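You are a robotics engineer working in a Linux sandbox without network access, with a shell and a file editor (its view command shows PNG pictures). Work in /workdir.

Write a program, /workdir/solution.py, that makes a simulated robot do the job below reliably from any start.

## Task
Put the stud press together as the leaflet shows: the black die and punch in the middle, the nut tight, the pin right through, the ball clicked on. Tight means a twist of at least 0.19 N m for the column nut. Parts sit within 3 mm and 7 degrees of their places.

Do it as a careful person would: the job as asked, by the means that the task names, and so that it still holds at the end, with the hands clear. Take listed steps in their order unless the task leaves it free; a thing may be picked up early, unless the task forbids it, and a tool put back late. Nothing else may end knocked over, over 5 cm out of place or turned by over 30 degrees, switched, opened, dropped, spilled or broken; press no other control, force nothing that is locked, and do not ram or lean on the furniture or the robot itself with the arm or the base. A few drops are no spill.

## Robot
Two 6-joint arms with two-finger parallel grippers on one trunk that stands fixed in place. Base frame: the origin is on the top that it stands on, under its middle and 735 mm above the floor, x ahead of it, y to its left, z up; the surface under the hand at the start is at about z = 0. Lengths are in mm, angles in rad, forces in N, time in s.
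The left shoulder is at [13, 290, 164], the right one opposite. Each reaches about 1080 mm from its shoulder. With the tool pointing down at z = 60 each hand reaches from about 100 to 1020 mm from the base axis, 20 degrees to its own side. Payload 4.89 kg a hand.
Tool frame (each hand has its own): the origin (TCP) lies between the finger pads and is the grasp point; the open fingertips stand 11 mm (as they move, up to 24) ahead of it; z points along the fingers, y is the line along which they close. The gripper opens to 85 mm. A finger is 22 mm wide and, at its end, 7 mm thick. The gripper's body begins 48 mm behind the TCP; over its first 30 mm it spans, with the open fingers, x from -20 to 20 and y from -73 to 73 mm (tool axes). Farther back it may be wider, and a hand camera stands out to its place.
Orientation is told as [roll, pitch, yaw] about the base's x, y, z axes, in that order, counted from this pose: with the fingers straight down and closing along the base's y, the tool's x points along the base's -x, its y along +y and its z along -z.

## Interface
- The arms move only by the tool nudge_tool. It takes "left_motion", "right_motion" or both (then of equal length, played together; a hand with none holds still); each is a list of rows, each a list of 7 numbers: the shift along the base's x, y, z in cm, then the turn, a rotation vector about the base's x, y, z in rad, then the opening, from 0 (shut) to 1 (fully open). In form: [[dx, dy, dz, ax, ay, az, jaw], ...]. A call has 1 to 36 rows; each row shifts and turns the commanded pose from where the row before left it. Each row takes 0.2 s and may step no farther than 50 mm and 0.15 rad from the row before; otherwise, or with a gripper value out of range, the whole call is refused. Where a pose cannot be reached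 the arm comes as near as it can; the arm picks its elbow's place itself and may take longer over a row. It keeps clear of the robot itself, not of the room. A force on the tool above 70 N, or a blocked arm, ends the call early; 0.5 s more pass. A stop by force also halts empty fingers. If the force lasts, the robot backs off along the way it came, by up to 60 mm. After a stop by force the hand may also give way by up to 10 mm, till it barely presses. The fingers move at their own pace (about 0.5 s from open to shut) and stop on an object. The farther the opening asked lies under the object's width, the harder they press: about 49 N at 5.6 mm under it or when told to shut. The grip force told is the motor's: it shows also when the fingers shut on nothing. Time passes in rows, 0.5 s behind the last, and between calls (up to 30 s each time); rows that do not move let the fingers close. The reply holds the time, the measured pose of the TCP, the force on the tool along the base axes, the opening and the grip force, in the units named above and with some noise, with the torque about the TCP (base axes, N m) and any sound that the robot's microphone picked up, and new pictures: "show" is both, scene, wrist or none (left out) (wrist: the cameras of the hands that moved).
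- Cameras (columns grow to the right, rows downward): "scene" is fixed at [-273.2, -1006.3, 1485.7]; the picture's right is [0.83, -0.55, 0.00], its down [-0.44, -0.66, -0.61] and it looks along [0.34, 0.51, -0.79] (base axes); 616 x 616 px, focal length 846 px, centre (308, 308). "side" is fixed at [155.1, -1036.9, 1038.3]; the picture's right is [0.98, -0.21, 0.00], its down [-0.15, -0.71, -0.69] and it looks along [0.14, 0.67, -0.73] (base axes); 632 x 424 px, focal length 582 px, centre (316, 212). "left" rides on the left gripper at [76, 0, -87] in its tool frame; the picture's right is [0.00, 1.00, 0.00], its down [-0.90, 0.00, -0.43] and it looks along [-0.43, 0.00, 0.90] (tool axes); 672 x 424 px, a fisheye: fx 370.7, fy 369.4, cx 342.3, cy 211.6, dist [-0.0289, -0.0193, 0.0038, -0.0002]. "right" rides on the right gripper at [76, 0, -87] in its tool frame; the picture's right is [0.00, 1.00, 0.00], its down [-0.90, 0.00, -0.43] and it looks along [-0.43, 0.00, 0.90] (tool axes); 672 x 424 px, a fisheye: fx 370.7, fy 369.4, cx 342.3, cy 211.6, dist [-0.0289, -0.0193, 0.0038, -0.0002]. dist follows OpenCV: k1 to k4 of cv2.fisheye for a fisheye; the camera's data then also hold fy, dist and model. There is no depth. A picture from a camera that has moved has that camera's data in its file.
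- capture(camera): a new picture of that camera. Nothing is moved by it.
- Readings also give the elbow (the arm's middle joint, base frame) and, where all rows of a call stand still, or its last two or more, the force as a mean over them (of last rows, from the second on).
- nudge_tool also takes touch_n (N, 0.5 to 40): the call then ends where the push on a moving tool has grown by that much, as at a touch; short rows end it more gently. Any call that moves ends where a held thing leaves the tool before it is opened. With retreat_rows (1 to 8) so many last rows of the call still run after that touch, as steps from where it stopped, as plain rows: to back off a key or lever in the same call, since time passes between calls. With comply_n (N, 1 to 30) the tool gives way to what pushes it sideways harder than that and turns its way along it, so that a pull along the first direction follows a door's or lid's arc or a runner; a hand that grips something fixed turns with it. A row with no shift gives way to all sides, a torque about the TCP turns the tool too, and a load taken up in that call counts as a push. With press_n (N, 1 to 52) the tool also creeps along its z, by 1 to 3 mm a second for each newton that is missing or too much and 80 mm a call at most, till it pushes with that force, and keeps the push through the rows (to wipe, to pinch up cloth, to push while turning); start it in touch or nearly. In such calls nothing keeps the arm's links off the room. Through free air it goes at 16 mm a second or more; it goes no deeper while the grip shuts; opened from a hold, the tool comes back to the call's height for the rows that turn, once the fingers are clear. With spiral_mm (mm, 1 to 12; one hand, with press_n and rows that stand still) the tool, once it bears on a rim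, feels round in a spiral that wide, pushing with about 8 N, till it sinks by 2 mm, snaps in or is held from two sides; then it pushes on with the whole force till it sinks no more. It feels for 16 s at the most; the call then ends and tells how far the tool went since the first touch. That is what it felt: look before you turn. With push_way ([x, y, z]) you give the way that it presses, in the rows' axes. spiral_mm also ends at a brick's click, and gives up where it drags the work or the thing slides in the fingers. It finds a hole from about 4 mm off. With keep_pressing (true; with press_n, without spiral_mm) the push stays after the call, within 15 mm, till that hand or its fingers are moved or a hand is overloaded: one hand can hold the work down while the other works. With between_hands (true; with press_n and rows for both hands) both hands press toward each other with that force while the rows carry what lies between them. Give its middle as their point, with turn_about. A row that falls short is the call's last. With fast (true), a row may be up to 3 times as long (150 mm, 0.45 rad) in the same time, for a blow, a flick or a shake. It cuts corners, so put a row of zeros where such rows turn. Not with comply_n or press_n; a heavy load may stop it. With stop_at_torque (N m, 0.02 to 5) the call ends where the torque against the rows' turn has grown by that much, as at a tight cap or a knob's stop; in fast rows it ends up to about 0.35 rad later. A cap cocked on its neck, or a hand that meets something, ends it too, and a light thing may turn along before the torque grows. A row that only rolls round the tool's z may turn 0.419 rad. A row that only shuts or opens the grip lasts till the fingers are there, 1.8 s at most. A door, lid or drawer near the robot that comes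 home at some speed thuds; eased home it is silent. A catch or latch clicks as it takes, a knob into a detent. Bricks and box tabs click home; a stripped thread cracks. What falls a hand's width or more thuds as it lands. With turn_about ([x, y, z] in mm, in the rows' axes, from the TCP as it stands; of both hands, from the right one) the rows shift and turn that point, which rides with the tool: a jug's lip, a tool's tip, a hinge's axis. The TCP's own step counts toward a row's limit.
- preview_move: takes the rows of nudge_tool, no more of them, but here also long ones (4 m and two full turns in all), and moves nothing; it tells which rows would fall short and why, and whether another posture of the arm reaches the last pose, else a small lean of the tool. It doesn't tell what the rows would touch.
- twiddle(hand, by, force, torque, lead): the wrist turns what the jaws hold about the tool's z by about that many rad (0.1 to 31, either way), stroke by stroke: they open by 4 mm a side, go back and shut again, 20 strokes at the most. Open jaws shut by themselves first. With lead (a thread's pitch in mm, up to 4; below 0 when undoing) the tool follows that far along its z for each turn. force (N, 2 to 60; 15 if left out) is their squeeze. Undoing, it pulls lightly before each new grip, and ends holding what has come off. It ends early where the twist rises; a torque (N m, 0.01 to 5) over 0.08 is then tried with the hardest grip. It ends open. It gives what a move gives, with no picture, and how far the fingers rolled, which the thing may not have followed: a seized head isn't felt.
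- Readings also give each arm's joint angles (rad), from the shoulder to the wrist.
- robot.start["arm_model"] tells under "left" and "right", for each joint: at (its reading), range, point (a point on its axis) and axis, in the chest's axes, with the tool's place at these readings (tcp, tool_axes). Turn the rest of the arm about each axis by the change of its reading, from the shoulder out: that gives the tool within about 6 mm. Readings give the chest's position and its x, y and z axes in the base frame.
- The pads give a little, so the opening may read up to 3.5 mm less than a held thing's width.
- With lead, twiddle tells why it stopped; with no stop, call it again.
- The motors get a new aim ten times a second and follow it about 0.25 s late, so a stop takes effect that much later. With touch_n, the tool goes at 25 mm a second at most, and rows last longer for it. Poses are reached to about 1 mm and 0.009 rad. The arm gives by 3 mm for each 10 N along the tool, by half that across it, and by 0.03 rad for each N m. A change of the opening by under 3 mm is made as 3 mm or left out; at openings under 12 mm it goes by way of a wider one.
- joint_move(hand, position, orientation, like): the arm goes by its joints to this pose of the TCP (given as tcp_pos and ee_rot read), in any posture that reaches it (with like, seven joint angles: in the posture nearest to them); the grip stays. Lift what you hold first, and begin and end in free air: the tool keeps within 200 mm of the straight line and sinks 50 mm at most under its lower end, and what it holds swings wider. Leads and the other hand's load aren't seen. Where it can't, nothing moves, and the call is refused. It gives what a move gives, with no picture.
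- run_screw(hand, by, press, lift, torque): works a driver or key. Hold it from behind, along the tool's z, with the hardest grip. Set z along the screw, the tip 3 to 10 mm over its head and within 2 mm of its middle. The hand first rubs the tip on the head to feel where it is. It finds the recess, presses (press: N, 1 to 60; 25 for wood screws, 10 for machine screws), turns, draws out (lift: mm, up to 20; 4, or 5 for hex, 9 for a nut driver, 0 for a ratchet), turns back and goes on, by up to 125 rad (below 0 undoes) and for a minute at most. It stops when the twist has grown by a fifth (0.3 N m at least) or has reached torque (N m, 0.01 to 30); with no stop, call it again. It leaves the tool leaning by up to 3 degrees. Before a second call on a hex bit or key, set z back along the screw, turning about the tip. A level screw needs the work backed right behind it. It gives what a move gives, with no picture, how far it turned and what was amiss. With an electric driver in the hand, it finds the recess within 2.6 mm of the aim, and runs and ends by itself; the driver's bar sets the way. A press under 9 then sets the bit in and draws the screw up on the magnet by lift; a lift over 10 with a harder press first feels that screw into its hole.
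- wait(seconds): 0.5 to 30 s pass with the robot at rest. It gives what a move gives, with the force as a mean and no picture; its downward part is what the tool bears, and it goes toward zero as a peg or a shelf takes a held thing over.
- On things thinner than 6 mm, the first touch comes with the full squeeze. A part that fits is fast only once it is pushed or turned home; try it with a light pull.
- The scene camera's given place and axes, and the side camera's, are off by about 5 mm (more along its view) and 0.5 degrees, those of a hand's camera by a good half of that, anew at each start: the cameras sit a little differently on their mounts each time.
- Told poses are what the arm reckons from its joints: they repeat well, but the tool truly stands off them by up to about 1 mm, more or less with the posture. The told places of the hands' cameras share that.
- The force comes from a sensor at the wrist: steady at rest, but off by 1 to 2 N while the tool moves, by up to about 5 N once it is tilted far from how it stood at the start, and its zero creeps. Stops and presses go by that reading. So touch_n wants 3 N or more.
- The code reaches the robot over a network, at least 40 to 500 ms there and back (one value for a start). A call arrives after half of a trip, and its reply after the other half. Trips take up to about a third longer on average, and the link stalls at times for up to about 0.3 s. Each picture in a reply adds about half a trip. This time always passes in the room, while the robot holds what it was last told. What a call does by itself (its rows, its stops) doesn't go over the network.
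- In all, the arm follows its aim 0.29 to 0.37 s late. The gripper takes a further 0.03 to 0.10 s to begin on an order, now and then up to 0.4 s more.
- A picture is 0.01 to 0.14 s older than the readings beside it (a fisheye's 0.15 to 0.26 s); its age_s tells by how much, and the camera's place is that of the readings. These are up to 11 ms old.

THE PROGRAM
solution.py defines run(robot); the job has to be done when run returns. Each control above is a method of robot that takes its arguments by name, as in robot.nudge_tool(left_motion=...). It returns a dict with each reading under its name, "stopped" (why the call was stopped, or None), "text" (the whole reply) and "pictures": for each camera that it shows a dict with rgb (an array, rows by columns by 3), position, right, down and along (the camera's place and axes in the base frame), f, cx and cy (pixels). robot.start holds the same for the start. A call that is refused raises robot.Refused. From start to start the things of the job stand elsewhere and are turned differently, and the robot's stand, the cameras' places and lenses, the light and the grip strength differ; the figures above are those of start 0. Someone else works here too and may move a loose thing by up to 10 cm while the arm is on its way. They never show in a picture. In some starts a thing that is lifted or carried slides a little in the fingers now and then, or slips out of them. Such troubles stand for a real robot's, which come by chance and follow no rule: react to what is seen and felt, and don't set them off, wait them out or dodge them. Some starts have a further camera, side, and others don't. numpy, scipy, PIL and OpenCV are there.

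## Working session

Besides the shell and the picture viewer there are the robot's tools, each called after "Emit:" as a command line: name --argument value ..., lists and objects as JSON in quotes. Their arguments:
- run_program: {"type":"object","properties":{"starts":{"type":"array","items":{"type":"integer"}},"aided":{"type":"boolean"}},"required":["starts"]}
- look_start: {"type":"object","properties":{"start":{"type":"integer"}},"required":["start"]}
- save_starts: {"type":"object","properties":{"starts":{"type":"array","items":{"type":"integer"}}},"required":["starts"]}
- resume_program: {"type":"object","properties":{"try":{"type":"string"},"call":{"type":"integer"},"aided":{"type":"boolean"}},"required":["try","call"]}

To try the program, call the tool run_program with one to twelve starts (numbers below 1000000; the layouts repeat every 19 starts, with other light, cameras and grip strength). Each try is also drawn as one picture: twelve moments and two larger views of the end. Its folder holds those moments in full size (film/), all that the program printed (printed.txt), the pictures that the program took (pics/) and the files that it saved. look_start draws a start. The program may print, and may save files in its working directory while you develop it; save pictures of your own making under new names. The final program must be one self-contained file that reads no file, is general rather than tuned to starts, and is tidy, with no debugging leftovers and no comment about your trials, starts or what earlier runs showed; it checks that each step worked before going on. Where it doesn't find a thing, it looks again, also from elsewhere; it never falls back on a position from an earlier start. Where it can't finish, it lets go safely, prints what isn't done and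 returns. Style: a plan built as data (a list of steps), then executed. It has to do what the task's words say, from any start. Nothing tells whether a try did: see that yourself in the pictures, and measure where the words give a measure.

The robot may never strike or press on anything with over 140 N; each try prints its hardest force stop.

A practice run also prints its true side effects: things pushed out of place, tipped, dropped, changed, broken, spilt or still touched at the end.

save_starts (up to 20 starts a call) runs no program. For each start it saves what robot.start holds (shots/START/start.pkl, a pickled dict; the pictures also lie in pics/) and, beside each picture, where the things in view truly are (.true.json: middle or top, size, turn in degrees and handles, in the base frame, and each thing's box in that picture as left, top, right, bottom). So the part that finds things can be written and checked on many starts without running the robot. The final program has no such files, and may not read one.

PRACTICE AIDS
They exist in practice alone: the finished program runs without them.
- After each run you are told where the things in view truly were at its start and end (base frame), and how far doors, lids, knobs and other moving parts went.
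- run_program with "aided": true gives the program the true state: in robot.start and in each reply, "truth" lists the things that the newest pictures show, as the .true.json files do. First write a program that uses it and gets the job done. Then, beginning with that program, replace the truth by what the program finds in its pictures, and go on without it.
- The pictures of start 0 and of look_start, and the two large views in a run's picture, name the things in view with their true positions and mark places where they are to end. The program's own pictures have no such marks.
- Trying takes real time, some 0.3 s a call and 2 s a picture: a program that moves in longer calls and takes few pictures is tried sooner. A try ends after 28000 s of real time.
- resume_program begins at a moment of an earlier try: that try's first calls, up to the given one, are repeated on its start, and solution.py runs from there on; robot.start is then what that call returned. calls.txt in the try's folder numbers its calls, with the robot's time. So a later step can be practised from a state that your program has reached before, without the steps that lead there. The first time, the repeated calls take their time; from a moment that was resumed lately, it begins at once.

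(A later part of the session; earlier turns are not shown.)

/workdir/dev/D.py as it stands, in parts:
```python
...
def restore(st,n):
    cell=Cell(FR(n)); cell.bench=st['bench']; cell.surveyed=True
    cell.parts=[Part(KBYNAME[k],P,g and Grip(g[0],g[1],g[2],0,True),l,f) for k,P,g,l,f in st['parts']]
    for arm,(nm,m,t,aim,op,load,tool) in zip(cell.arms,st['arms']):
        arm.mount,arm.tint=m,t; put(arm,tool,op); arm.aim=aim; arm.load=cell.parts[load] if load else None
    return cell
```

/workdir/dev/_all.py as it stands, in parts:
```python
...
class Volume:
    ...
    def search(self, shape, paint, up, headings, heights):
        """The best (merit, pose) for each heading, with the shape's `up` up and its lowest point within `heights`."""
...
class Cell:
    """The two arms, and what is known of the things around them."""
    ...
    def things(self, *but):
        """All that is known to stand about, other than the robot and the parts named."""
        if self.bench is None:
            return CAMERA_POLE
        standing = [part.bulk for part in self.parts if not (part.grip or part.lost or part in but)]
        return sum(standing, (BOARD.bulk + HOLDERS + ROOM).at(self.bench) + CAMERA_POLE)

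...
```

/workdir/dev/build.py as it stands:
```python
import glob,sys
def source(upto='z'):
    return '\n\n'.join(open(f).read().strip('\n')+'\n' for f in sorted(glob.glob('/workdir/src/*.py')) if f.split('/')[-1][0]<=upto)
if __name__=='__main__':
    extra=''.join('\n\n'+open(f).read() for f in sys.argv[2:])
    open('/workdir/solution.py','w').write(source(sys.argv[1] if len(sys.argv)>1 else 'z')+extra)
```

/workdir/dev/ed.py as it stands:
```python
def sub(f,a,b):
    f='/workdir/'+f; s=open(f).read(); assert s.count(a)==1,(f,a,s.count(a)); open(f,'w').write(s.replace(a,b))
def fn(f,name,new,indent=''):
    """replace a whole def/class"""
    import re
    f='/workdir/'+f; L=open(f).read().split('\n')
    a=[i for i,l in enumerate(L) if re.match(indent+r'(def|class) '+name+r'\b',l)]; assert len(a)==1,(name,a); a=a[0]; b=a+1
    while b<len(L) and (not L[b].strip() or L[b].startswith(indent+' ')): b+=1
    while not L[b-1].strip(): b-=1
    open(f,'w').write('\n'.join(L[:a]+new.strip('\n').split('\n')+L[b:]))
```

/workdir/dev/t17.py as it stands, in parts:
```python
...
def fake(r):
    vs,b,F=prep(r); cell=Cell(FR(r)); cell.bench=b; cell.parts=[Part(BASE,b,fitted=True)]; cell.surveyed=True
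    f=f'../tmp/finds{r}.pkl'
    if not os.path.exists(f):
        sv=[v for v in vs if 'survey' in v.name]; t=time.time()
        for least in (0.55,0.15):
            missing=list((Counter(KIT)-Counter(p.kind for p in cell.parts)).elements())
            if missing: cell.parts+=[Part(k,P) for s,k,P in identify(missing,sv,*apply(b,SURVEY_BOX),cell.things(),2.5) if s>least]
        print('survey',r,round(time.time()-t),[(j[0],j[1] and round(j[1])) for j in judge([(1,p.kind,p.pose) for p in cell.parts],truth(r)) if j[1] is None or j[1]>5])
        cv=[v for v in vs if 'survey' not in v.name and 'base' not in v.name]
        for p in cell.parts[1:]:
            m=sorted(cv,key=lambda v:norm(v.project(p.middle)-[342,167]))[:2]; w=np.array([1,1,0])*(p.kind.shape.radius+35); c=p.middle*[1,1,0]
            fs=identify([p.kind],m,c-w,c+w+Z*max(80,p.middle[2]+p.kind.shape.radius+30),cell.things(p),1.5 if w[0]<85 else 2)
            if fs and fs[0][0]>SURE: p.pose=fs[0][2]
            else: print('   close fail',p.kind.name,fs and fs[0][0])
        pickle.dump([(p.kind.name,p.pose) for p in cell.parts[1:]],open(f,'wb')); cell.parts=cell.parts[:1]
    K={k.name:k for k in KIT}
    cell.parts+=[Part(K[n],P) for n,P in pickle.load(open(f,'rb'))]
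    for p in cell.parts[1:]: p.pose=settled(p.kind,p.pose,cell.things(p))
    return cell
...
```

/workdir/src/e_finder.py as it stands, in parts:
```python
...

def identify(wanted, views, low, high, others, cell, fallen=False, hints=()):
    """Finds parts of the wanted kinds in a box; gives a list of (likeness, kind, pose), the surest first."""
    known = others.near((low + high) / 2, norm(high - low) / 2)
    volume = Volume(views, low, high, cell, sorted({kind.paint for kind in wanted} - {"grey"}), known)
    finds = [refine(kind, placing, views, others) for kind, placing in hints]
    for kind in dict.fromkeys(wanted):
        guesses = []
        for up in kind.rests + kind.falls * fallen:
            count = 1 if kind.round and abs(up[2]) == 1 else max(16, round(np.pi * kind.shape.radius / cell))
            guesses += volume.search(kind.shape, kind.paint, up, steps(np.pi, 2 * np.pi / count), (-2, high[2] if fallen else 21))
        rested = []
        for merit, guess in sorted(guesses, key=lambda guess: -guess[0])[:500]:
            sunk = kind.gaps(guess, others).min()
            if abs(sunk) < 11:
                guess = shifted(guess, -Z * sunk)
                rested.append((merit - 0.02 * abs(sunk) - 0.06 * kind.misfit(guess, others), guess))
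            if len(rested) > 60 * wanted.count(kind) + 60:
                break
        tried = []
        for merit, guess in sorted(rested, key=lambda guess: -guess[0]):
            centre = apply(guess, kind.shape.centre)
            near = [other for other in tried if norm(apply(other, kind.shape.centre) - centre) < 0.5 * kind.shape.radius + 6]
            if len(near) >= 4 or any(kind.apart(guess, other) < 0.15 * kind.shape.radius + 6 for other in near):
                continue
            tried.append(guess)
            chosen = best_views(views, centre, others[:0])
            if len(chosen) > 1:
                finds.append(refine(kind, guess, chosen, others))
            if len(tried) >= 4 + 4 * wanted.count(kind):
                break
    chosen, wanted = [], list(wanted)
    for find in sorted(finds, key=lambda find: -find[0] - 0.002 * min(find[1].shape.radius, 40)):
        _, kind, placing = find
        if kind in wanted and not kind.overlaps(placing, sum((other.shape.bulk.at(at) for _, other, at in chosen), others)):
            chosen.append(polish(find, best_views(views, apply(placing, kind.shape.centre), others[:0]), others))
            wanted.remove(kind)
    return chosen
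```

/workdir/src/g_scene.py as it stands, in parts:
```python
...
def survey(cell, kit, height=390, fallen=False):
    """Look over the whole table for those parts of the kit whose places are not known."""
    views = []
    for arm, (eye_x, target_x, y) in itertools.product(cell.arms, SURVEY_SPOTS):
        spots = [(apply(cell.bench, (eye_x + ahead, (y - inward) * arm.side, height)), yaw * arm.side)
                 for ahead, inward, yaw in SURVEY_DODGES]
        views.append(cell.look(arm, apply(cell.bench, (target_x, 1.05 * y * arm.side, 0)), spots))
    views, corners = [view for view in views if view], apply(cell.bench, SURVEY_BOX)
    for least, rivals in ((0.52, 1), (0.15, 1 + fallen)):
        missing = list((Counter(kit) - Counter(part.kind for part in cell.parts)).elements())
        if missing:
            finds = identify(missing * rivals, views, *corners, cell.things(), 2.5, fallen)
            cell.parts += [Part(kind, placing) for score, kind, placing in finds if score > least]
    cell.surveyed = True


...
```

```bash
cd /workdir/dev; python3 - <<'EOF'
from ed import *
sub('src/e_finder.py','''def identify(wanted, views, low, high, others, cell, fallen=False, hints=()):''','''def identify(wanted, views, low, high, others, cell, fallen=False, hints=(), effort=1):''')
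sub('src/e_finder.py','''        guesses = []
''','''        guesses, tries = [], 4 * effort * (1 + wanted.count(kind))
''')
sub('src/e_finder.py','''key=lambda guess: -guess[0])[:500]:''','''key=lambda guess: -guess[0])[:60 * tries]:''')
sub('src/e_finder.py','''if len(rested) > 60 * wanted.count(kind) + 60:''','''if len(rested) > 15 * tries:''')
sub('src/e_finder.py','''if len(tried) >= 4 + 4 * wanted.count(kind):''','''if len(tried) >= tries:''')
sub('src/g_scene.py','''    for least, rivals in ((0.52, 1), (0.15, 1 + fallen)):''','''    for least, rivals, effort in ((0.52, 1, 1), (0.15, 1 + fallen, 4)):''')
sub('src/g_scene.py','''2.5, fallen)''','''2.5, fallen, effort=effort)''')
sub('dev/t17.py','for least in (0.55,0.15):','for least,effort in ((0.52,1),(0.15,4)):')
sub('dev/t17.py','cell.things(),2.5) if','cell.things(),2.5,effort=effort) if')
EOF
rm ../tmp/finds*.pkl; (python3 t17.py 9 3 5 7 8 > ../tmp/a.txt &  python3 t17.py 4 12 13 17 18 > ../tmp/b.txt; wait); cat ../tmp/a.txt ../tmp/b.txt | cut -c1-330
```

```text
survey 9 34 []
9  die:r0/0 g0.7, die:r0/0 g0.7, die:r0/0 g0.7, fence:l10/0 g0.4, head:l0/0 g0.1, washer:l0/0 g0.4 s2.0, nut:l14/45 g0.6 s8.3, spring:r15/15 g0.3, spring:r0/0 g0.2, spring:r0/0 g0.3, punch:r0/0 g0.1, punch:r0/0 g0.1, punch:r0/0 g0.1, lever:r0/0 g0.3, pin:r1/0 g0.4, ball:l0/0 g0.2 s1.3,
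survey 3 28 [('spring', 6)]
3  die:l20/45 g1.2 s5.0, die:r15/15 g0.7, die:r0/0 g0.4, fence:l24/30 g0.4, head:l0/0 g0.1, washer:l0/0 g0.4 s2.0, nut:l0/0 g0.3 s8.3, spring:r0/0 g0.4, spring:r0/0 g0.2, spring:r0/0 g0.2, punch:r0/0 g0.1, punch:r0/0 g0.1, punch:r0/0 g0.1, lever:r0/0 g0.3, pin:r0/0 g0.4, ball:l15/0 g0.2 s1.3,
survey 5 39 [('spring', 6)]
5  die:r0/0 g0.7, die:r63/0 g1.5 2s, die:r15/15 g0.9, fence:l0/0 g0.5, head:l0/0 g0.1, washer:l0/0 g0.4 s2.0, nut:l0/0 g0.3 s8.3, spring:r0/0 g0.2, spring:r0/0 g0.2, spring:r0/0 g0.4, punch:r0/0 g0.1, punch:r0/0 g0.1, punch:r0/0 g0.1, lever:r0/0 g0.3, pin:r6/0 g0.5, ball:l15/15 g0.2 s1.3,
survey 7 37 [('spring', 7)]
7  die:r0/0 g0.4, die:l0/0 g0.4, die:r32/30 g0.7 s2.5 2s, fence:l2/HAND g1.0, head:l0/0 g0.1, washer:l15/15 g0.6 s4.0 2s, nut:l0/0 g0.3 s8.3, spring:r0/0 g0.2, spring:l0/0 g0.2, spring:r11/MOVE g0.8 12s, punch:r0/0 g0.1, punch:r0/0 g0.1, punch:r0/0 g0.1, lever:r0/0 g0.3, pin:r0/0 g0.5, ball:l10/0 g0.2 s1.3,
survey 8 27 []
8  die:r0/0 g0.7, die:r48/45 g1.2 s5.0, die:r0/0 g0.7, fence:l0/0 g0.4, head:l0/0 g0.1, washer:l0/0 g0.4 s2.0, nut:l0/0 g0.3 s8.3, spring:r0/0 g0.2, spring:r0/0 g0.3, spring:r0/0 g0.2, punch:r0/0 g0.1, punch:r0/0 g0.1, punch:r0/0 g0.1, lever:r9/0 g0.3, pin:r2/0 g0.5, ball:l4/15 g0.2 s1.3,
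survey 4 33 []
4  die:r0/0 g0.7, die:r0/0 g0.4, die:r0/0 g0.7, fence:l15/15 g0.4, head:l0/0 g0.1, washer:l0/0 g0.4 s2.0, nut:l2/15 g0.3 s8.3, spring:r0/0 g0.2, spring:r0/0 g0.4, spring:r0/0 g0.2, punch:r0/0 g0.1, punch:r0/0 g0.1, punch:r0/0 g0.1, lever:r11/0 g0.3, pin:r2/0 g0.5, ball:l8/0 g0.2 s1.3,
survey 12 25 []
12  die:r0/0 g0.4, die:l0/0 g0.4, die:r0/0 g0.4, fence:l11/15 g0.4, head:l0/0 g0.1, washer:l0/0 g0.4 s2.0, nut:l0/0 g0.3 s8.3, spring:l0/0 g0.4, spring:r60/30 g0.8, spring:r0/0 g0.2, punch:r0/0 g0.1, punch:r0/0 g0.1, punch:r0/0 g0.1, lever:r6/15 g0.3, pin:r1/0 g0.5, ball:l0/0 g0.2 s1.3,
survey 13 24 []
13  die:r23/45 g1.2 s5.0 3s, die:r22/45 g1.3 2s, die:r0/0 g0.7, fence:l0/0 g0.4, head:l0/0 g0.1, washer:l0/0 g0.4 s2.0, nut:l0/0 g0.3 s8.3, spring:r0/0 g0.2, spring:l0/0 g0.5, spring:r0/0 g0.2, punch:r0/0 g0.1, punch:r0/0 g0.1, punch:r0/0 g0.1, lever:r0/0 g0.3, pin:r4/0 g0.5, ball:l0/0 g0.2 s1.3,
survey 17 36 []
17  die:r0/0 g0.7, die:l15/15 g0.7, die:r0/0 g0.4, fence:l0/0 g0.4, head:l0/0 g0.1, washer:l0/0 g0.4 s2.0, nut:l0/0 g0.3 s8.3, spring:r0/0 g0.2, spring:r15/15 g0.3, spring:r0/0 g0.2, punch:r0/0 g0.1, punch:r0/0 g0.1, punch:r0/0 g0.1, lever:r0/0 g0.3, pin:r6/0 g0.5, ball:l12/0 g0.3 s1.3,
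survey 18 27 []
18  die:r0/0 g0.7, die:r0/0 g0.7, die:r0/0 g0.4, fence:l2/HAND g1.4, head:l0/0 g0.1, washer:l0/0 g0.4 s2.0, nut:l0/0 g0.3 s8.3, spring:r45/45 g1.1, spring:r0/0 g0.2, spring:r0/0 g0.2, punch:r0/0 g0.1, punch:r0/0 g0.1, punch:r0/0 g0.1, lever:r0/0 g0.3, pin:r4/0 g0.5, ball:l3/15 g0.2 s1.3,
```

```bash
cd /workdir
python3 dev/build.py z dev/x_log.py
```

```text
(no output)
```

Emit:
run_program --starts '[0,1,2,3,4,5,6,7]' --aided true

```text
start 0: the program crashed; ended at 1140 s after 324 calls; force stops 0; side effects: press ball is still touched; picture: runs/016_start0/film.png
truly, at the start (base frame, mm): edge fence middle [208.0, 226.0, 28.0], turned -114.0 degrees; press head middle [464.0, 169.0, 48.0], turned -179.0 degrees; thick washer middle [330.0, 285.0, 23.0], turned -90.0 degrees; stud die middle [235.0, -295.0, 26.0], turned -90.0 degrees; return spring middle [261.0, -342.0, 23.0], turned -19.0 degrees; stud punch middle [355.0, -295.0, 43.0], turned -90.0 degrees; eyelet die middle [222.0, -337.0, 24.0], turned 94.0 degrees; return spring middle [262.0, -455.0, 23.0], turned 112.0 degrees; eyelet punch middle [389.0, -390.0, 43.0], turned -178.0 degrees; stud die middle [280.0, -155.0, 24.0], turned 42.0 degrees; return spring middle [287.0, -36.0, 23.0], turned 105.0 degrees; stud punch middle [347.0, -201.0, 43.0], turned 8.0 degrees; press lever middle [462.0, -262.0, 58.0], turned -32.0 degrees; pivot pin middle [450.0, -394.0, 27.0], turned 24.0 degrees; column nut middle [404.0, 350.0, 19.0], turned 77.0 degrees; handle ball middle [629.0, 301.0, 15.0], turned -58.0 degrees
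truly, at the end (base frame, mm): edge fence middle [378.0, -60.0, 46.0], turned -90.0 degrees; press head middle [404.0, -60.0, 123.0], turned -90.0 degrees; thick washer middle [459.0, -60.0, 159.0], turned -135.0 degrees; stud die middle [345.0, -112.0, 44.0], turned -76.0 degrees; return spring middle [345.0, -8.0, 114.0], turned 20.0 degrees; stud punch middle [346.0, -8.0, 106.0], turned -59.0 degrees; eyelet die middle [345.0, -60.0, 44.0], turned 61.0 degrees; return spring middle [345.0, -112.0, 114.0], turned 167.0 degrees; eyelet punch middle [346.0, -61.0, 106.0], turned -132.0 degrees; stud die middle [345.0, -8.0, 44.0], turned 56.0 degrees; return spring middle [346.0, -60.0, 114.0], turned 112.0 degrees; stud punch middle [346.0, -112.0, 106.0], turned 17.0 degrees; press lever middle [363.0, -60.0, 185.0], turned -89.0 degrees; pivot pin middle [401.0, -67.0, 147.0], turned 8.0 degrees; column nut middle [458.0, -60.0, 170.0], turned -84.0 degrees; handle ball middle [333.0, -12.0, 240.0], turned 44.0 degrees
Setback: the head has left the fingers.
Setback: the fingers did not close on the nut as they should.
Traceback (most recent call last):
  File "solution.py", line 2104, in run
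    try: _run(_R(robot)); log('END')
         ~~~~^^^^^^^^^^^
  File "solution.py", line 1995, in run
    while remaining and carry_out(cell, remaining[0]):
                        ~~~~~~~~~^^^^^^^^^^^^^^^^^^^^
  File "solution.py", line 2086, in carry_out
    log('== STEP',k,s.kind.name,'rss',_rs.getrusage(0).ru_maxrss//1024); return _co(c,s)
                                                                                ~~~^^^^^
  File "solution.py", line 1964, in carry_out
    fit_in(cell, arm, step)
    ~~~~~~^^^^^^^^^^^^^^^^^
  File "solution.py", line 2031, in g
    try: r=f(*a,**k)
           ~^^^^^^^^
  File "solution.py", line 1825, in fit_in
    goal, short = line_up(cell, arm, step)
                  ~~~~~~~^^^^^^^^^^^^^^^^^
  File "solution.py", line 2062, in line_up
    r=_lu(c,a,s); _S['goal']=r[0]; _S['way']=s.way_in(c); return r
  File "solution.py", line 2031, in g
    try: r=f(*a,**k)
           ~^^^^^^^^
  File "solution.py", line 1813, in line_up
    cell.travel(arm, hover, then=[tool, backed(tool, STANDOFF)], show=True)
    ~~~~~~~~~~~^^^^^^^^^^^^^^^^^^^^^^^^^^^^^^^^^^^^^^^^^^^^^^^^^^^^^^^^^^^^
  File "solution.py", line 1282, in travel
    if sphere_gap(other.posture(other.aim, -1).spheres, spheres) < 45:
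                  ^^^^^^^^^^^^^^^^^^^^^^^^^^^^^^^^^^^^
AttributeError: 'NoneType' object has no attribute 'spheres'

start 1: the program ran to its end; ended at 1433 s after 311 calls; force stops 0; side effects: none; picture: runs/016_start1/film.png
truly, at the start (base frame, mm): edge fence middle [208.0, 159.0, 28.0], turned 79.0 degrees; press head middle [373.0, 245.0, 48.0], turned 73.0 degrees; thick washer middle [330.0, 385.0, 23.0], turned -90.0 degrees; stud die middle [235.0, -195.0, 26.0], turned -90.0 degrees; return spring middle [208.0, 46.0, 23.0], turned 169.0 degrees; stud punch middle [355.0, -195.0, 43.0], turned -90.0 degrees; eyelet die middle [241.0, -283.0, 24.0], turned 61.0 degrees; return spring middle [220.0, -240.0, 23.0], turned 12.0 degrees; eyelet punch middle [375.0, -270.0, 43.0], turned -19.0 degrees; stud die middle [291.0, -60.0, 24.0], turned 3.0 degrees; return spring middle [505.0, -297.0, 23.0], turned 52.0 degrees; stud punch middle [328.0, -97.0, 43.0], turned 96.0 degrees; press lever middle [467.0, -170.0, 58.0], turned -90.0 degrees; pivot pin middle [449.0, -294.0, 27.0], turned 24.0 degrees; column nut middle [442.0, 404.0, 19.0], turned -166.0 degrees; handle ball middle [507.0, 363.0, 26.0], turned -166.0 degrees
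truly, at the end (base frame, mm): edge fence middle [378.0, 41.0, 46.0], turned 90.0 degrees; press head middle [404.0, 40.0, 123.0], turned -90.0 degrees; thick washer middle [459.0, 40.0, 159.0], turned -128.0 degrees; stud die middle [345.0, -12.0, 44.0], turned -76.0 degrees; return spring middle [346.0, 92.0, 114.0], turned -160.0 degrees; stud punch middle [345.0, 93.0, 106.0], turned -75.0 degrees; eyelet die middle [345.0, 40.0, 44.0], turned 59.0 degrees; return spring middle [351.0, 1.0, 113.0], turned -20.0 degrees; eyelet punch middle [348.0, 44.0, 118.0], turned -4.0 degrees; stud die middle [345.0, 92.0, 44.0], turned 63.0 degrees; return spring middle [360.0, 58.0, 110.0], turned 71.0 degrees; stud punch middle [328.0, -97.0, 43.0], turned 96.0 degrees; press lever middle [467.0, -170.0, 58.0], turned -90.0 degrees; pivot pin middle [449.0, -294.0, 27.0], turned 6.0 degrees; column nut middle [458.0, 40.0, 170.0], turned 20.0 degrees; handle ball middle [507.0, 363.0, 26.0], turned -166.0 degrees
Setback: the black punch does not go into its seat.
Setback: there was no room to take the black punch.
Setback: there was no room to take the black punch.
Setback: there was no room to take the black punch.
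Setback: there was no room to take the black punch.
Setback: there was no room to take the black punch.
Setback: there was no room to take the black punch.
Not fitted: black punch, brass punch, lever, pin, ball.

start 2: the program ran to its end; ended at 19 s after 6 calls; force stops 0; side effects: none; picture: runs/016_start2/film.png
truly, at the start (base frame, mm): edge fence middle [89.0, 92.0, 17.0], turned -79.0 degrees; press head middle [364.0, 205.0, 48.0], turned -90.0 degrees; thick washer middle [280.0, 335.0, 23.0], turned -90.0 degrees; stud die middle [194.0, -266.0, 24.0], turned -147.0 degrees; return spring middle [357.0, -450.0, 8.0], turned 177.0 degrees; stud punch middle [305.0, -245.0, 43.0], turned -90.0 degrees; eyelet die middle [190.0, -343.0, 24.0], turned -81.0 degrees; return spring middle [474.0, -94.0, 23.0], turned 61.0 degrees; eyelet punch middle [282.0, -309.0, 43.0], turned -20.0 degrees; stud die middle [185.0, -180.0, 26.0], turned -90.0 degrees; return spring middle [215.0, -72.0, 23.0], turned 138.0 degrees; stud punch middle [279.0, -157.0, 43.0], turned 70.0 degrees; press lever middle [409.0, -219.0, 58.0], turned -90.0 degrees; pivot pin middle [399.0, -344.0, 27.0], turned 24.0 degrees; column nut middle [392.0, 317.0, 19.0], turned 2.0 degrees; handle ball middle [477.0, 330.0, 26.0], turned 149.0 degrees
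truly, at the end (base frame, mm): edge fence middle [89.0, 92.0, 17.0], turned -79.0 degrees; press head middle [364.0, 205.0, 48.0], turned -90.0 degrees; thick washer middle [280.0, 335.0, 23.0], turned -90.0 degrees; stud die middle [194.0, -266.0, 24.0], turned -147.0 degrees; return spring middle [357.0, -450.0, 8.0], turned 177.0 degrees; stud punch middle [305.0, -245.0, 43.0], turned -90.0 degrees; eyelet die middle [190.0, -343.0, 24.0], turned -81.0 degrees; return spring middle [474.0, -94.0, 23.0], turned 61.0 degrees; eyelet punch middle [282.0, -309.0, 43.0], turned -20.0 degrees; stud die middle [185.0, -180.0, 26.0], turned -90.0 degrees; return spring middle [215.0, -72.0, 23.0], turned 138.0 degrees; stud punch middle [279.0, -157.0, 43.0], turned 70.0 degrees; press lever middle [409.0, -219.0, 58.0], turned -90.0 degrees; pivot pin middle [399.0, -344.0, 27.0], turned 24.0 degrees; column nut middle [392.0, 317.0, 19.0], turned 2.0 degrees; handle ball middle [477.0, 330.0, 26.0], turned 149.0 degrees
Stopping: the right camera cannot get a view of the press.
Not fitted: brass die, black die, brass die, fence, head, washer, nut, spring, spring, spring, brass punch, black punch, brass punch, lever, pin, ball.

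start 3: the program ran to its end; ended at 1471 s after 378 calls; force stops 0; side effects: none; picture: runs/016_start3/film.png
truly, at the start (base frame, mm): edge fence middle [189.0, 286.0, 26.0], turned 162.0 degrees; press head middle [414.0, 155.0, 48.0], turned -90.0 degrees; thick washer middle [330.0, 285.0, 23.0], turned -90.0 degrees; stud die middle [243.0, -325.0, 20.0], turned -95.0 degrees; return spring middle [422.0, -492.0, 12.0], turned 75.0 degrees; stud punch middle [355.0, -295.0, 43.0], turned -90.0 degrees; eyelet die middle [269.0, -379.0, 24.0], turned 102.0 degrees; return spring middle [508.0, -412.0, 23.0], turned 152.0 degrees; eyelet punch middle [314.0, -339.0, 43.0], turned 176.0 degrees; stud die middle [257.0, -159.0, 24.0], turned 81.0 degrees; return spring middle [210.0, -65.0, 23.0], turned -132.0 degrees; stud punch middle [355.0, -230.0, 43.0], turned -90.0 degrees; press lever middle [467.0, -270.0, 58.0], turned -90.0 degrees; pivot pin middle [449.0, -394.0, 27.0], turned 24.0 degrees; column nut middle [463.0, 383.0, 8.0], turned 26.0 degrees; handle ball middle [519.0, 350.0, 26.0], turned -112.0 degrees
truly, at the end (base frame, mm): edge fence middle [378.0, -60.0, 46.0], turned 90.0 degrees; press head middle [403.0, -60.0, 123.0], turned -90.0 degrees; thick washer middle [458.0, -60.0, 159.0], turned -128.0 degrees; stud die middle [357.0, -87.0, 42.0], turned 24.0 degrees; return spring middle [345.0, -111.0, 114.0], turned -157.0 degrees; stud punch middle [355.0, -295.0, 43.0], turned -90.0 degrees; eyelet die middle [355.0, -38.0, 40.0], turned 22.0 degrees; return spring middle [345.0, -8.0, 114.0], turned -141.0 degrees; eyelet punch middle [345.0, -60.0, 86.0], turned 27.0 degrees; stud die middle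 [344.0, -8.0, 44.0], turned 127.0 degrees; return spring middle [372.0, -60.0, 110.0], turned -44.0 degrees; stud punch middle [345.0, -8.0, 106.0], turned -55.0 degrees; press lever middle [467.0, -270.0, 58.0], turned -90.0 degrees; pivot pin middle [450.0, -394.0, 27.0], turned 6.0 degrees; column nut middle [457.0, -60.0, 170.0], turned -61.0 degrees; handle ball middle [519.0, 350.0, 26.0], turned -112.0 degrees
Setback: the hand met something on its way to the spring.
Setback: the hand met something on its way to the spring.
Setback: the hand met something on its way to the spring.
Setback: the hand met something on its way to the spring.
Setback: the right arm did not get where it was sent (out of reach).
Setback: the black punch has left the fingers.
Setback: there was no room to take the black punch.
Setback: there was no room to take the black punch.
Setback: there was no room to take the black punch.
Not fitted: black punch, brass punch, lever, pin, ball.

start 4: the program ran to its end; ended at 1484 s after 393 calls; force stops 0; side effects: none; picture: runs/016_start4/film.png
truly, at the start (base frame, mm): edge fence middle [156.0, 181.0, 17.0], turned -118.0 degrees; press head middle [414.0, 205.0, 48.0], turned -90.0 degrees; thick washer middle [330.0, 335.0, 23.0], turned -90.0 degrees; stud die middle [235.0, -245.0, 26.0], turned -90.0 degrees; return spring middle [289.0, -152.0, 23.0], turned 14.0 degrees; stud punch middle [355.0, -245.0, 43.0], turned -90.0 degrees; eyelet die middle [331.0, -329.0, 24.0], turned -77.0 degrees; return spring middle [525.0, -414.0, 23.0], turned -115.0 degrees; eyelet punch middle [385.0, -335.0, 43.0], turned -142.0 degrees; stud die middle [235.0, -180.0, 26.0], turned -90.0 degrees; return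 spring middle [446.0, -439.0, 12.0], turned 65.0 degrees; stud punch middle [355.0, -180.0, 43.0], turned -90.0 degrees; press lever middle [559.0, -316.0, 53.0], turned -165.0 degrees; pivot pin middle [450.0, -344.0, 27.0], turned 24.0 degrees; column nut middle [429.0, 423.0, 10.0], turned 161.0 degrees; handle ball middle [591.0, 290.0, 15.0], turned -5.0 degrees
truly, at the end (base frame, mm): edge fence middle [378.0, -10.0, 46.0], turned -90.0 degrees; press head middle [404.0, -10.0, 123.0], turned -91.0 degrees; thick washer middle [459.0, -10.0, 159.0], turned -135.0 degrees; stud die middle [359.0, 77.0, 42.0], turned 11.0 degrees; return spring middle [345.0, -61.0, 114.0], turned 7.0 degrees; stud punch middle [346.0, 43.0, 106.0], turned -77.0 degrees; eyelet die middle [361.0, 19.0, 40.0], turned 16.0 degrees; return spring middle [346.0, 43.0, 114.0], turned -52.0 degrees; eyelet punch middle [290.0, -38.0, 19.0], turned 144.0 degrees; stud die middle [346.0, -62.0, 44.0], turned -135.0 degrees; return spring middle [349.0, -5.0, 113.0], turned 93.0 degrees; stud punch middle [355.0, -180.0, 43.0], turned -90.0 degrees; press lever middle [560.0, -316.0, 53.0], turned -165.0 degrees; pivot pin middle [450.0, -344.0, 27.0], turned 6.0 degrees; column nut middle [458.0, -10.0, 170.0], turned 72.0 degrees; handle ball middle [591.0, 290.0, 15.0], turned -5.0 degrees
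Setback: the head is no longer where it was.
Setback: there was no room to take the black punch.
Setback: the black punch has left the fingers.
Not fitted: black punch, brass punch, lever, pin, ball.

start 5: the program ran to its end; ended at 1686 s after 423 calls; force stops 0; side effects: press punch2 on the floor; picture: runs/016_start5/film.png
truly, at the start (base frame, mm): edge fence middle [225.0, 138.0, 28.0], turned 26.0 degrees; press head middle [414.0, 155.0, 48.0], turned -90.0 degrees; thick washer middle [330.0, 285.0, 23.0], turned -90.0 degrees; stud die middle [235.0, -295.0, 26.0], turned -90.0 degrees; return spring middle [377.0, -445.0, 23.0], turned 2.0 degrees; stud punch middle [349.0, -318.0, 43.0], turned 11.0 degrees; eyelet die middle [218.0, -334.0, 20.0], turned 68.0 degrees; return spring middle [512.0, -414.0, 23.0], turned 38.0 degrees; eyelet punch middle [405.0, -370.0, 43.0], turned 122.0 degrees; stud die middle [235.0, -230.0, 26.0], turned -90.0 degrees; return spring middle [547.0, -391.0, 12.0], turned 94.0 degrees; stud punch middle [355.0, -230.0, 43.0], turned -90.0 degrees; press lever middle [456.0, -233.0, 58.0], turned 177.0 degrees; pivot pin middle [450.0, -394.0, 27.0], turned 24.0 degrees; column nut middle [386.0, 307.0, 19.0], turned 148.0 degrees; handle ball middle [492.0, 398.0, 14.0], turned 18.0 degrees
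truly, at the end (base frame, mm): edge fence middle [380.0, -64.0, 46.0], turned -87.0 degrees; press head middle [406.0, -62.0, 123.0], turned -89.0 degrees; thick washer middle [461.0, -61.0, 159.0], turned -139.0 degrees; stud die middle [355.0, -43.0, 40.0], turned -79.0 degrees; return spring middle [348.0, -63.0, 114.0], turned 38.0 degrees; stud punch middle [354.0, -27.0, 111.0], turned 172.0 degrees; eyelet die middle [357.0, -88.0, 40.0], turned 116.0 degrees; return spring middle [378.0, 14.0, 71.0], turned 170.0 degrees; eyelet punch middle [405.0, -370.0, 43.0], turned 122.0 degrees; stud die middle [364.0, -107.0, 44.0], turned 153.0 degrees; return spring middle [349.0, -115.0, 114.0], turned 133.0 degrees; stud punch middle [-1602.0, -382.0, -727.0], turned 20.0 degrees; press lever middle [457.0, -232.0, 58.0], turned 177.0 degrees; pivot pin middle [450.0, -394.0, 27.0], turned 9.0 degrees; column nut middle [460.0, -61.0, 170.0], turned -4.0 degrees; handle ball middle [492.0, 398.0, 14.0], turned 18.0 degrees
Setback: the brass die has left the fingers.
Setback: the hand met something on its way to the spring.
Setback: the brass punch does not go into its seat.
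Stopping: the brass punch is nowhere to be seen.
Not fitted: brass punch, black punch, brass punch, lever, pin, ball.

start 6: the program ran to its end; ended at 242 s after 81 calls; force stops 0; side effects: none; picture: runs/016_start6/film.png
truly, at the start (base frame, mm): edge fence middle [233.0, 98.0, 28.0], turned 100.0 degrees; press head middle [352.0, 160.0, 48.0], turned 102.0 degrees; thick washer middle [330.0, 285.0, 23.0], turned -90.0 degrees; stud die middle [264.0, -298.0, 24.0], turned -171.0 degrees; return spring middle [391.0, -262.0, 23.0], turned 123.0 degrees; stud punch middle [355.0, -295.0, 43.0], turned -90.0 degrees; eyelet die middle [262.0, -382.0, 24.0], turned 162.0 degrees; return spring middle [534.0, -386.0, 23.0], turned -170.0 degrees; eyelet punch middle [348.0, -343.0, 43.0], turned 75.0 degrees; stud die middle [279.0, -180.0, 24.0], turned -14.0 degrees; return spring middle [275.0, -447.0, 23.0], turned -107.0 degrees; stud punch middle [345.0, -204.0, 43.0], turned 31.0 degrees; press lever middle [467.0, -270.0, 58.0], turned -90.0 degrees; pivot pin middle [449.0, -394.0, 27.0], turned 21.0 degrees; column nut middle [445.0, 323.0, 19.0], turned -142.0 degrees; handle ball middle [604.0, 297.0, 15.0], turned 83.0 degrees
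truly, at the end (base frame, mm): edge fence middle [233.0, 98.0, 28.0], turned 100.0 degrees; press head middle [352.0, 160.0, 48.0], turned 102.0 degrees; thick washer middle [330.0, 285.0, 23.0], turned -90.0 degrees; stud die middle [345.0, -8.0, 44.0], turned -78.0 degrees; return spring middle [391.0, -262.0, 23.0], turned 123.0 degrees; stud punch middle [355.0, -295.0, 43.0], turned -90.0 degrees; eyelet die middle [375.0, -429.0, 24.0], turned -32.0 degrees; return spring middle [534.0, -386.0, 23.0], turned -170.0 degrees; eyelet punch middle [348.0, -343.0, 43.0], turned 75.0 degrees; stud die middle [279.0, -180.0, 24.0], turned -10.0 degrees; return spring middle [275.0, -447.0, 23.0], turned -107.0 degrees; stud punch middle [345.0, -204.0, 43.0], turned 31.0 degrees; press lever middle [467.0, -270.0, 58.0], turned -90.0 degrees; pivot pin middle [449.0, -394.0, 27.0], turned 17.0 degrees; column nut middle [445.0, 323.0, 19.0], turned -142.0 degrees; handle ball middle [604.0, 297.0, 15.0], turned 83.0 degrees
Setback: the brass die has left the fingers.
Setback: the fingers did not close on the black die as they should.
Setback: the hands find no place to meet.
Setback: the hands find no place to meet.
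Setback: the hands find no place to meet.
Setback: the hands find no place to meet.
Setback: the hands find no place to meet.
Setback: the hands find no place to meet.
Setback: the hands find no place to meet.
Not fitted: black die, brass die, fence, head, washer, nut, spring, spring, spring, brass punch, black punch, brass punch, lever, pin, ball.

start 7: the program ran to its end; ended at 23 s after 7 calls; force stops 0; side effects: none; picture: runs/016_start7/film.png
truly, at the start (base frame, mm): edge fence middle [111.0, 69.0, 7.0], turned -85.0 degrees; press head middle [400.0, 186.0, 48.0], turned 85.0 degrees; thick washer middle [280.0, 335.0, 23.0], turned -90.0 degrees; stud die middle [210.0, -228.0, 20.0], turned 158.0 degrees; return spring middle [447.0, -378.0, 23.0], turned -135.0 degrees; stud punch middle [305.0, -245.0, 43.0], turned -90.0 degrees; eyelet die middle [142.0, -265.0, 13.0], turned -134.0 degrees; return spring middle [135.0, -55.0, 8.0], turned -91.0 degrees; eyelet punch middle [321.0, -282.0, 43.0], turned 79.0 degrees; stud die middle [147.0, -128.0, 13.0], turned -160.0 degrees; return spring middle [469.0, 22.0, 23.0], turned -159.0 degrees; stud punch middle [232.0, -92.0, 43.0], turned -154.0 degrees; press lever middle [417.0, -220.0, 58.0], turned -90.0 degrees; pivot pin middle [400.0, -344.0, 27.0], turned 24.0 degrees; column nut middle [346.0, 359.0, 19.0], turned 89.0 degrees; handle ball middle [465.0, 353.0, 26.0], turned -2.0 degrees
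truly, at the end (base frame, mm): edge fence middle [111.0, 69.0, 7.0], turned -85.0 degrees; press head middle [400.0, 186.0, 48.0], turned 85.0 degrees; thick washer middle [280.0, 335.0, 23.0], turned -90.0 degrees; stud die middle [210.0, -228.0, 20.0], turned 158.0 degrees; return spring middle [447.0, -378.0, 23.0], turned -135.0 degrees; stud punch middle [305.0, -245.0, 43.0], turned -90.0 degrees; eyelet die middle [142.0, -265.0, 13.0], turned -134.0 degrees; return spring middle [135.0, -55.0, 8.0], turned -91.0 degrees; eyelet punch middle [321.0, -282.0, 43.0], turned 79.0 degrees; stud die middle [147.0, -128.0, 13.0], turned -160.0 degrees; return spring middle [469.0, 22.0, 23.0], turned -159.0 degrees; stud punch middle [232.0, -92.0, 43.0], turned -154.0 degrees; press lever middle [417.0, -220.0, 58.0], turned -90.0 degrees; pivot pin middle [400.0, -344.0, 27.0], turned 24.0 degrees; column nut middle [346.0, 359.0, 19.0], turned 89.0 degrees; handle ball middle [465.0, 353.0, 26.0], turned -2.0 degrees
Stopping: the right camera cannot get a view of the press.
Not fitted: brass die, black die, brass die, fence, head, washer, nut, spring, spring, spring, brass punch, black punch, brass punch, lever, pin, ball.
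```

```bash
cd /workdir; awk '/STEP 4/,0' runs/016_start0/log.txt | grep -v "choose_pick\|  like\|seek\|make_ready\|fit_in cpu" | cut -c1-190 | sed 's/stopped in row [0-9]* (\(left\|right\) hand): //; s/the force on the tool changed*/chg/; s/ cpu[0-9.]*//' | head -120
```

```text
  249 #85 == STEP 4 head rss 293
  256 #87 examine head ['v043', 'v044'] [463.6 169.6 47.8] moved 0.27 tilt 0 [0.68]
  269 #91 reach_in corr [-0.1 -0.2 -0.4] miss [0.9 0.5 0.5] 
  274 #93 pick_up width 36.80 F [-0.1 0.2 -5.0]
  274 #94     STOP the held thing left the tool; the commanded pose is now the measured one  _m
  275 #94 !! line_up the head has left the fingers
  275 #94 !! fit_in the head has left the fingers
  319 #98 examine head ['v048', 'v049'] [457.5 145.6 48.0] moved 0.16 tilt 0 [0.69]
  319 #98 examine head ['v048', 'v049'] [457.5 145.6 48.0] moved 124.86 tilt 0 [0.69]
  356 #102 reach_in corr [0.1 0.6 -0.4] miss [-0.3 -0.1 -0.1] 
  361 #104 pick_up width 36.80 F [-0.3 -0.4 -5.3]
  364 #105 measure_hold v051 d [-1.1 0.8 0.2] rot -0.56 sup 0.63
  364 #105 line_up drift [-1.5 1.6 0.6 5.3] short 0.00 lean 1 yaw 0.00
  380 #110     touch off [0.2 -0.4 -1.1] F [-1.5 1.4 3.8] w 36.80  
  383 #112 is_seated False ['v052'] like 0.00 off [101.3 264.1 -75.4] drift [-1.5 1.6 0.4 5.8]
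  393 #115 is_seated True ['v053', 'v054'] like 0.67 off [0.2 -0.0 -1.4] drift [0.5 0.9 0.2 -2.1]
  393 #115 == STEP 5 washer rss 293
  400 #117 examine washer ['v055', 'v056'] [329.2 285.9 22.7] moved 1.18 tilt 0 [0.88]
  410 #121 reach_in corr [-1.0 -0.2 0.3] miss [0.3 0.2 0.2] 
  414 #123 pick_up width 34.00 F [0.2 -0.1 0.1]
  422 #125 measure_hold v058 d [0.9 0.3 0.1] rot -0.26 sup 0.88
  422 #125 line_up drift [-0.9 1.9 0.5 5.5] short 2.00 lean 0 yaw -0.78
  428 #129     touch off [-0.0 -0.3 18.0] F [0.6 -0.4 0.2] w 34.00 chg  
  434 #130     spiral off [-1.3 0.2 -2.1] F [-0.1 0.0 1.3] w 34.00 it sank and bears again, or is 
  438 #132 is_seated True ['v059'] like 0.91 off [-0.8 0.2 -0.3] drift [-0.9 2.0 0.6 4.6]
  438 #132 == STEP 6 nut rss 293
  446 #134 examine nut ['v060', 'v061'] [403.4 350.9 18.9] moved 0.60 tilt 0 [0.76]
  454 #138 reach_in corr [-0.7 0.2 -0.1] miss [0.0 0.1 0.1] 
  458 #141 !! pick_up the fingers did not close on the nut as they should
  480 #146 examine nut ['v066', 'v067'] [387.8 273.6 19.0] moved 0.62 tilt 0 [0.73]
  480 #146 examine nut ['v066', 'v067'] [387.8 273.6 19.0] moved 78.87 tilt 0 [0.73]
  489 #150 reach_in corr [-0.8 -0.0 -0.2] miss [-0.2 -0.1 0.2] 
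  493 #152 pick_up width 30.80 F [0.3 0.1 -0.1]
  497 #153 measure_hold v069 d [0.1 -0.0 0.4] rot 0.35 sup 0.82
  497 #153 line_up drift [-1.3 1.8 0.6 5.7] short 8.30 lean 0 yaw -0.78
  500 #155     touch off [-0.6 -0.2 -0.6] F [0.3 0.0 0.7] w 30.80 chg  
  503 #157 is_seated True ['v070'] like 0.75 off [-0.5 0.3 -0.2] drift [-1.2 1.8 0.6 5.9]
  509 #161 reach_in corr [-1.0 2.5 0.3] miss [0.3 0.0 -0.0] 
  575 #162     screw [457.8 -59.9 196.7] None -2.65 'clock: 574.6\nleft_tcp_pos: [457.8, -59.9, 196.7]\nleft_ee_rot: [0.0, 0.0, 2.967]\nleft_wrist_force: [0.0, -0.2, 0.6]\nleft_mean force: [
  638 #163     screw [457.7 -59.7 193.8] None -2.65 'clock: 637.5\nleft_tcp_pos: [457.7, -59.7, 193.8]\nleft_ee_rot: [0.012, 0.007, 2.976]\nleft_wrist_force: [-0.2, -0.5, 0.6]\nleft_mean for
  674 #164     screw [457.8 -59.8 192.8] the twist at the wrist rose to the torque asked for -1.59 'clock: 674.0\nleft_tcp_pos: [457.8, -59.8, 192.8]\nleft_ee_rot: [0.005, -0.005, -2.246]\nl
  679 #166 is_seated True ['v072'] like 0.70 off [-0.3 0.3 -0.1] drift [-1.1 1.9 0.6 5.7]
  679 #166 == STEP 7 spring rss 293
  689 #168 examine spring ['v073', 'v074'] [262.0 -342.9 23.4] moved 1.71 tilt 0 [0.74]
  700 #172 reach_in corr [-0.5 1.0 0.1] miss [-0.6 -0.2 -0.1] 
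  704 #174 pick_up width 16.80 F [-1.1 -0.3 -1.3]
  710 #176 measure_hold v076 d [-0.2 -0.8 -0.1] rot -0.09 sup 0.72
  710 #176 line_up drift [0.2 -0.9 -0.1 3.6] short 0.00 lean 15 yaw 1.05
  716 #180     touch off [0.4 0.6 0.5] F [-0.6 -1.0 0.1] w 16.80 chg 
  719 #182 is_seated True ['v077'] like 0.67 off [0.5 -0.2 -1.1] drift [0.1 -0.3 -0.2 0.7]
  719 #182 == STEP 8 spring rss 293
  726 #184 examine spring ['v078', 'v079'] [287.9 -36.7 23.2] moved 4.01 tilt 0 [0.79]
  733 #188 reach_in corr [-0.6 -0.3 0.1] miss [0.4 0.1 0.0] 
  738 #190 pick_up width 15.60 F [-0.9 -0.3 -1.3]
  741 #191 measure_hold v081 d [-3.3 -0.6 5.6] rot 1.81 sup 0.86
  742 #192 measure_hold v082 d [-0.4 -0.0 -0.3] rot 0.40 sup 0.85
  742 #192 line_up drift [0.4 -0.1 0.2 -1.5] short 0.00 lean 2 yaw 0.78
  748 #196     touch off [0.0 0.3 -0.4] F [-0.9 -1.1 0.7] w 15.60 chg 
  752 #198 is_seated False ['v083'] like 0.01 off [-0.6 -0.1 0.4] drift [0.4 -0.1 0.0 -0.2]
  758 #200 is_seated False ['v084', 'v085'] like 0.01 off [-0.6 0.5 1.1] drift [0.4 0.3 -0.1 -0.9]
  791 #208 examine spring ['v090', 'v091'] [433.6 18.1 36.6] moved 2.78 tilt 90 [0.62]
  791 #208 examine spring ['v090', 'v091'] [433.6 18.1 36.6] moved 59.58 tilt 90 [0.62]
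  791 #208 examine spring ['v090', 'v091'] [433.6 18.1 36.6] moved 140.94 tilt 90 [0.62]
  803 #212 reach_in corr [-0.7 -1.7 0.1] miss [0.1 -0.1 -0.2] 
  808 #214 pick_up width 15.60 F [-0.7 2.5 -0.1]
  812 #215 measure_hold v093 d [-3.2 0.5 3.8] rot 0.48 sup 0.55
  814 #216 measure_hold v094 d [-0.2 0.2 -0.0] rot 0.01 sup 0.58
  814 #216 line_up drift [-1.7 1.9 -0.3 5.4] short 0.00 lean 46 yaw -0.78
  817 #218     touch off [-0.3 0.1 3.8] F [-0.9 -1.3 2.2] w 15.60 chg  
  835 #219     spiral off [-0.5 -0.5 2.7] F [-1.0 -1.4 8.3] w 15.60  
  847 #220     spiral off [9.1 1.2 2.4] F [0.6 1.1 8.5] w 15.60  
  864 #221     spiral off [1.4 0.3 -2.8] F [-0.5 -0.2 9.5] w 15.60  
  868 #223 is_seated True ['v095'] like 0.76 off [0.5 0.2 0.6] drift [-1.6 1.9 0.0 3.8]
  868 #223 == STEP 9 spring rss 293
  878 #225 examine spring ['v096', 'v097'] [262.7 -455.4 23.2] moved 4.29 tilt 0 [0.71]
  888 #229 reach_in corr [0.2 0.4 -0.2] miss [-0.4 0.0 -0.1] 
  892 #231 pick_up width 16.40 F [-0.6 -0.8 -2.0]
  898 #233 measure_hold v099 d [0.7 -0.8 0.4] rot -0.10 sup 0.76
  898 #233 line_up drift [0.6 -0.8 0.2 -0.8] short 0.00 lean 15 yaw 0.78
  902 #235     touch off [-0.1 -0.1 -0.0] F [-0.4 -1.3 -0.6] w 16.40 chg 
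  905 #237 is_seated True ['v100'] like 0.79 off [0.1 0.3 -0.6] drift [0.9 -0.2 -0.1 -4.9]
  905 #237 == STEP 10 brass punch rss 293
  912 #239 examine brass punch ['v101', 'v102'] [355.2 -295.1 43.3] moved 1.44 tilt 0 [0.82]
  921 #243 reach_in corr [0.0 -0.6 0.1] miss [0.0 0.2 -0.3] 
  926 #245 pick_up width 19.60 F [-1.1 -1.0 -1.4]
  929 #246 measure_hold v104 d [0.3 -0.9 0.1] rot 0.07 sup 0.73
  929 #246 line_up drift [0.2 -0.4 -0.1 -3.2] short 0.00 lean 0 yaw 1.04
  937 #248     touch off [0.2 0.3 0.3] F [-0.8 -1.1 0.0] w 19.60 chg 
  940 #250 is_seated True ['v105'] like 0.85 off [0.7 0.2 1.0] drift [0.3 -0.2 -0.3 -0.5]
  940 #250 == STEP 11 black punch rss 293
  948 #252 examine black punch ['v106', 'v107'] [389.5 -390.2 43.3] moved 0.48 tilt 0 [0.85]
  956 #256 reach_in corr [-0.7 -0.3 -0.3] miss [-0.2 -0.0 -0.3] 
  961 #258 pick_up width 19.60 F [-0.7 -1.6 -1.4]
  965 #259 measure_hold v109 d [0.1 -0.8 0.3] rot 0.07 sup 0.70
  965 #259 line_up drift [0.5 -0.3 -0.2 0.2] short 0.00 lean 0 yaw 0.78
  969 #263     touch off [0.3 0.4 55.3] F [-1.2 -1.3 -0.3] w 19.60 chg 
  981 #264     spiral off [1.6 -1.1 -0.4] F [-2.1 -1.1 -0.7] w 19.60 it sank and bears again, or i 
  984 #266 is_seated True ['v110'] like 0.92 off [1.4 0.6 0.6] drift [0.4 -0.3 -0.1 -2.0]
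  984 #266 == STEP 12 brass punch rss 293
  991 #268 examine brass punch ['v111', 'v112'] [347.9 -201.2 43.5] moved 0.76 tilt 0 [0.79]
 1000 #272 reach_in corr [-0.7 -0.7 -0.2] miss [-0.1 -0.0 0.6] 
 1004 #274 pick_up width 19.60 F [-1.0 -1.1 -1.8]
 1007 #275 measure_hold v114 d [0.4 -1.0 0.5] rot 0.27 sup 0.72
 1007 #275 line_up drift [0.9 -0.5 0.0 -1.5] short 0.00 lean 0 yaw 0.78
 1015 #277     touch off [0.4 -0.0 0.5] F [-0.9 -0.8 0.5] w 19.60 chg 
 1018 #279 is_seated True ['v115'] like 0.83 off [0.1 -0.0 1.4] drift [0.5 -0.6 -0.1 -0.1]
 1018 #279 == STEP 13 lever rss 293
 1025 #281 examine lever ['v116', 'v117'] [462.6 -261.7 57.7] moved 1.40 tilt 0 [0.82]
 1036 #285 reach_in corr [0.2 -0.6 0.1] miss [-0.1 0.5 -0.3] 
 1040 #287 pick_up width 18.00 F [-1.1 -1.4 -1.7]
 1044 #288 measure_hold v119 d [-0.6 -0.1 -0.0] rot 0.06 sup 0.75
 1044 #288 line_up drift [0.5 -0.2 0.0 -0.8] short 0.00 lean 0 yaw -0.01
 1051 #292     touch off [0.4 -0.6 0.2] F [-0.4 -1.2 -2.4] w 18.00 chg 
 1054 #294 is_seated True ['v120'] like 0.74 off [0.2 -0.6 0.8] drift [0.4 -0.0 -0.2 -0.4]
 1054 #294 == STEP 14 pin rss 293
 1061 #296 examine pin ['v121', 'v122'] [449.9 -394.3 26.0] moved 2.54 tilt 90 [0.68]
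 1070 #300 reach_in corr [0.0 0.6 -0.2] miss [0.7 -0.0 0.3] 
 1074 #302 pick_up width 20.40 F [-1.2 -1.1 -0.9]
 1077 #303 measure_hold v124 d [-2.4 -1.3 -0.5] rot 0.49 sup 0.77
 1077 #303 line_up drift [1.1 -0.3 0.2 -1.2] short 0.00 lean 0 yaw 1.56
```

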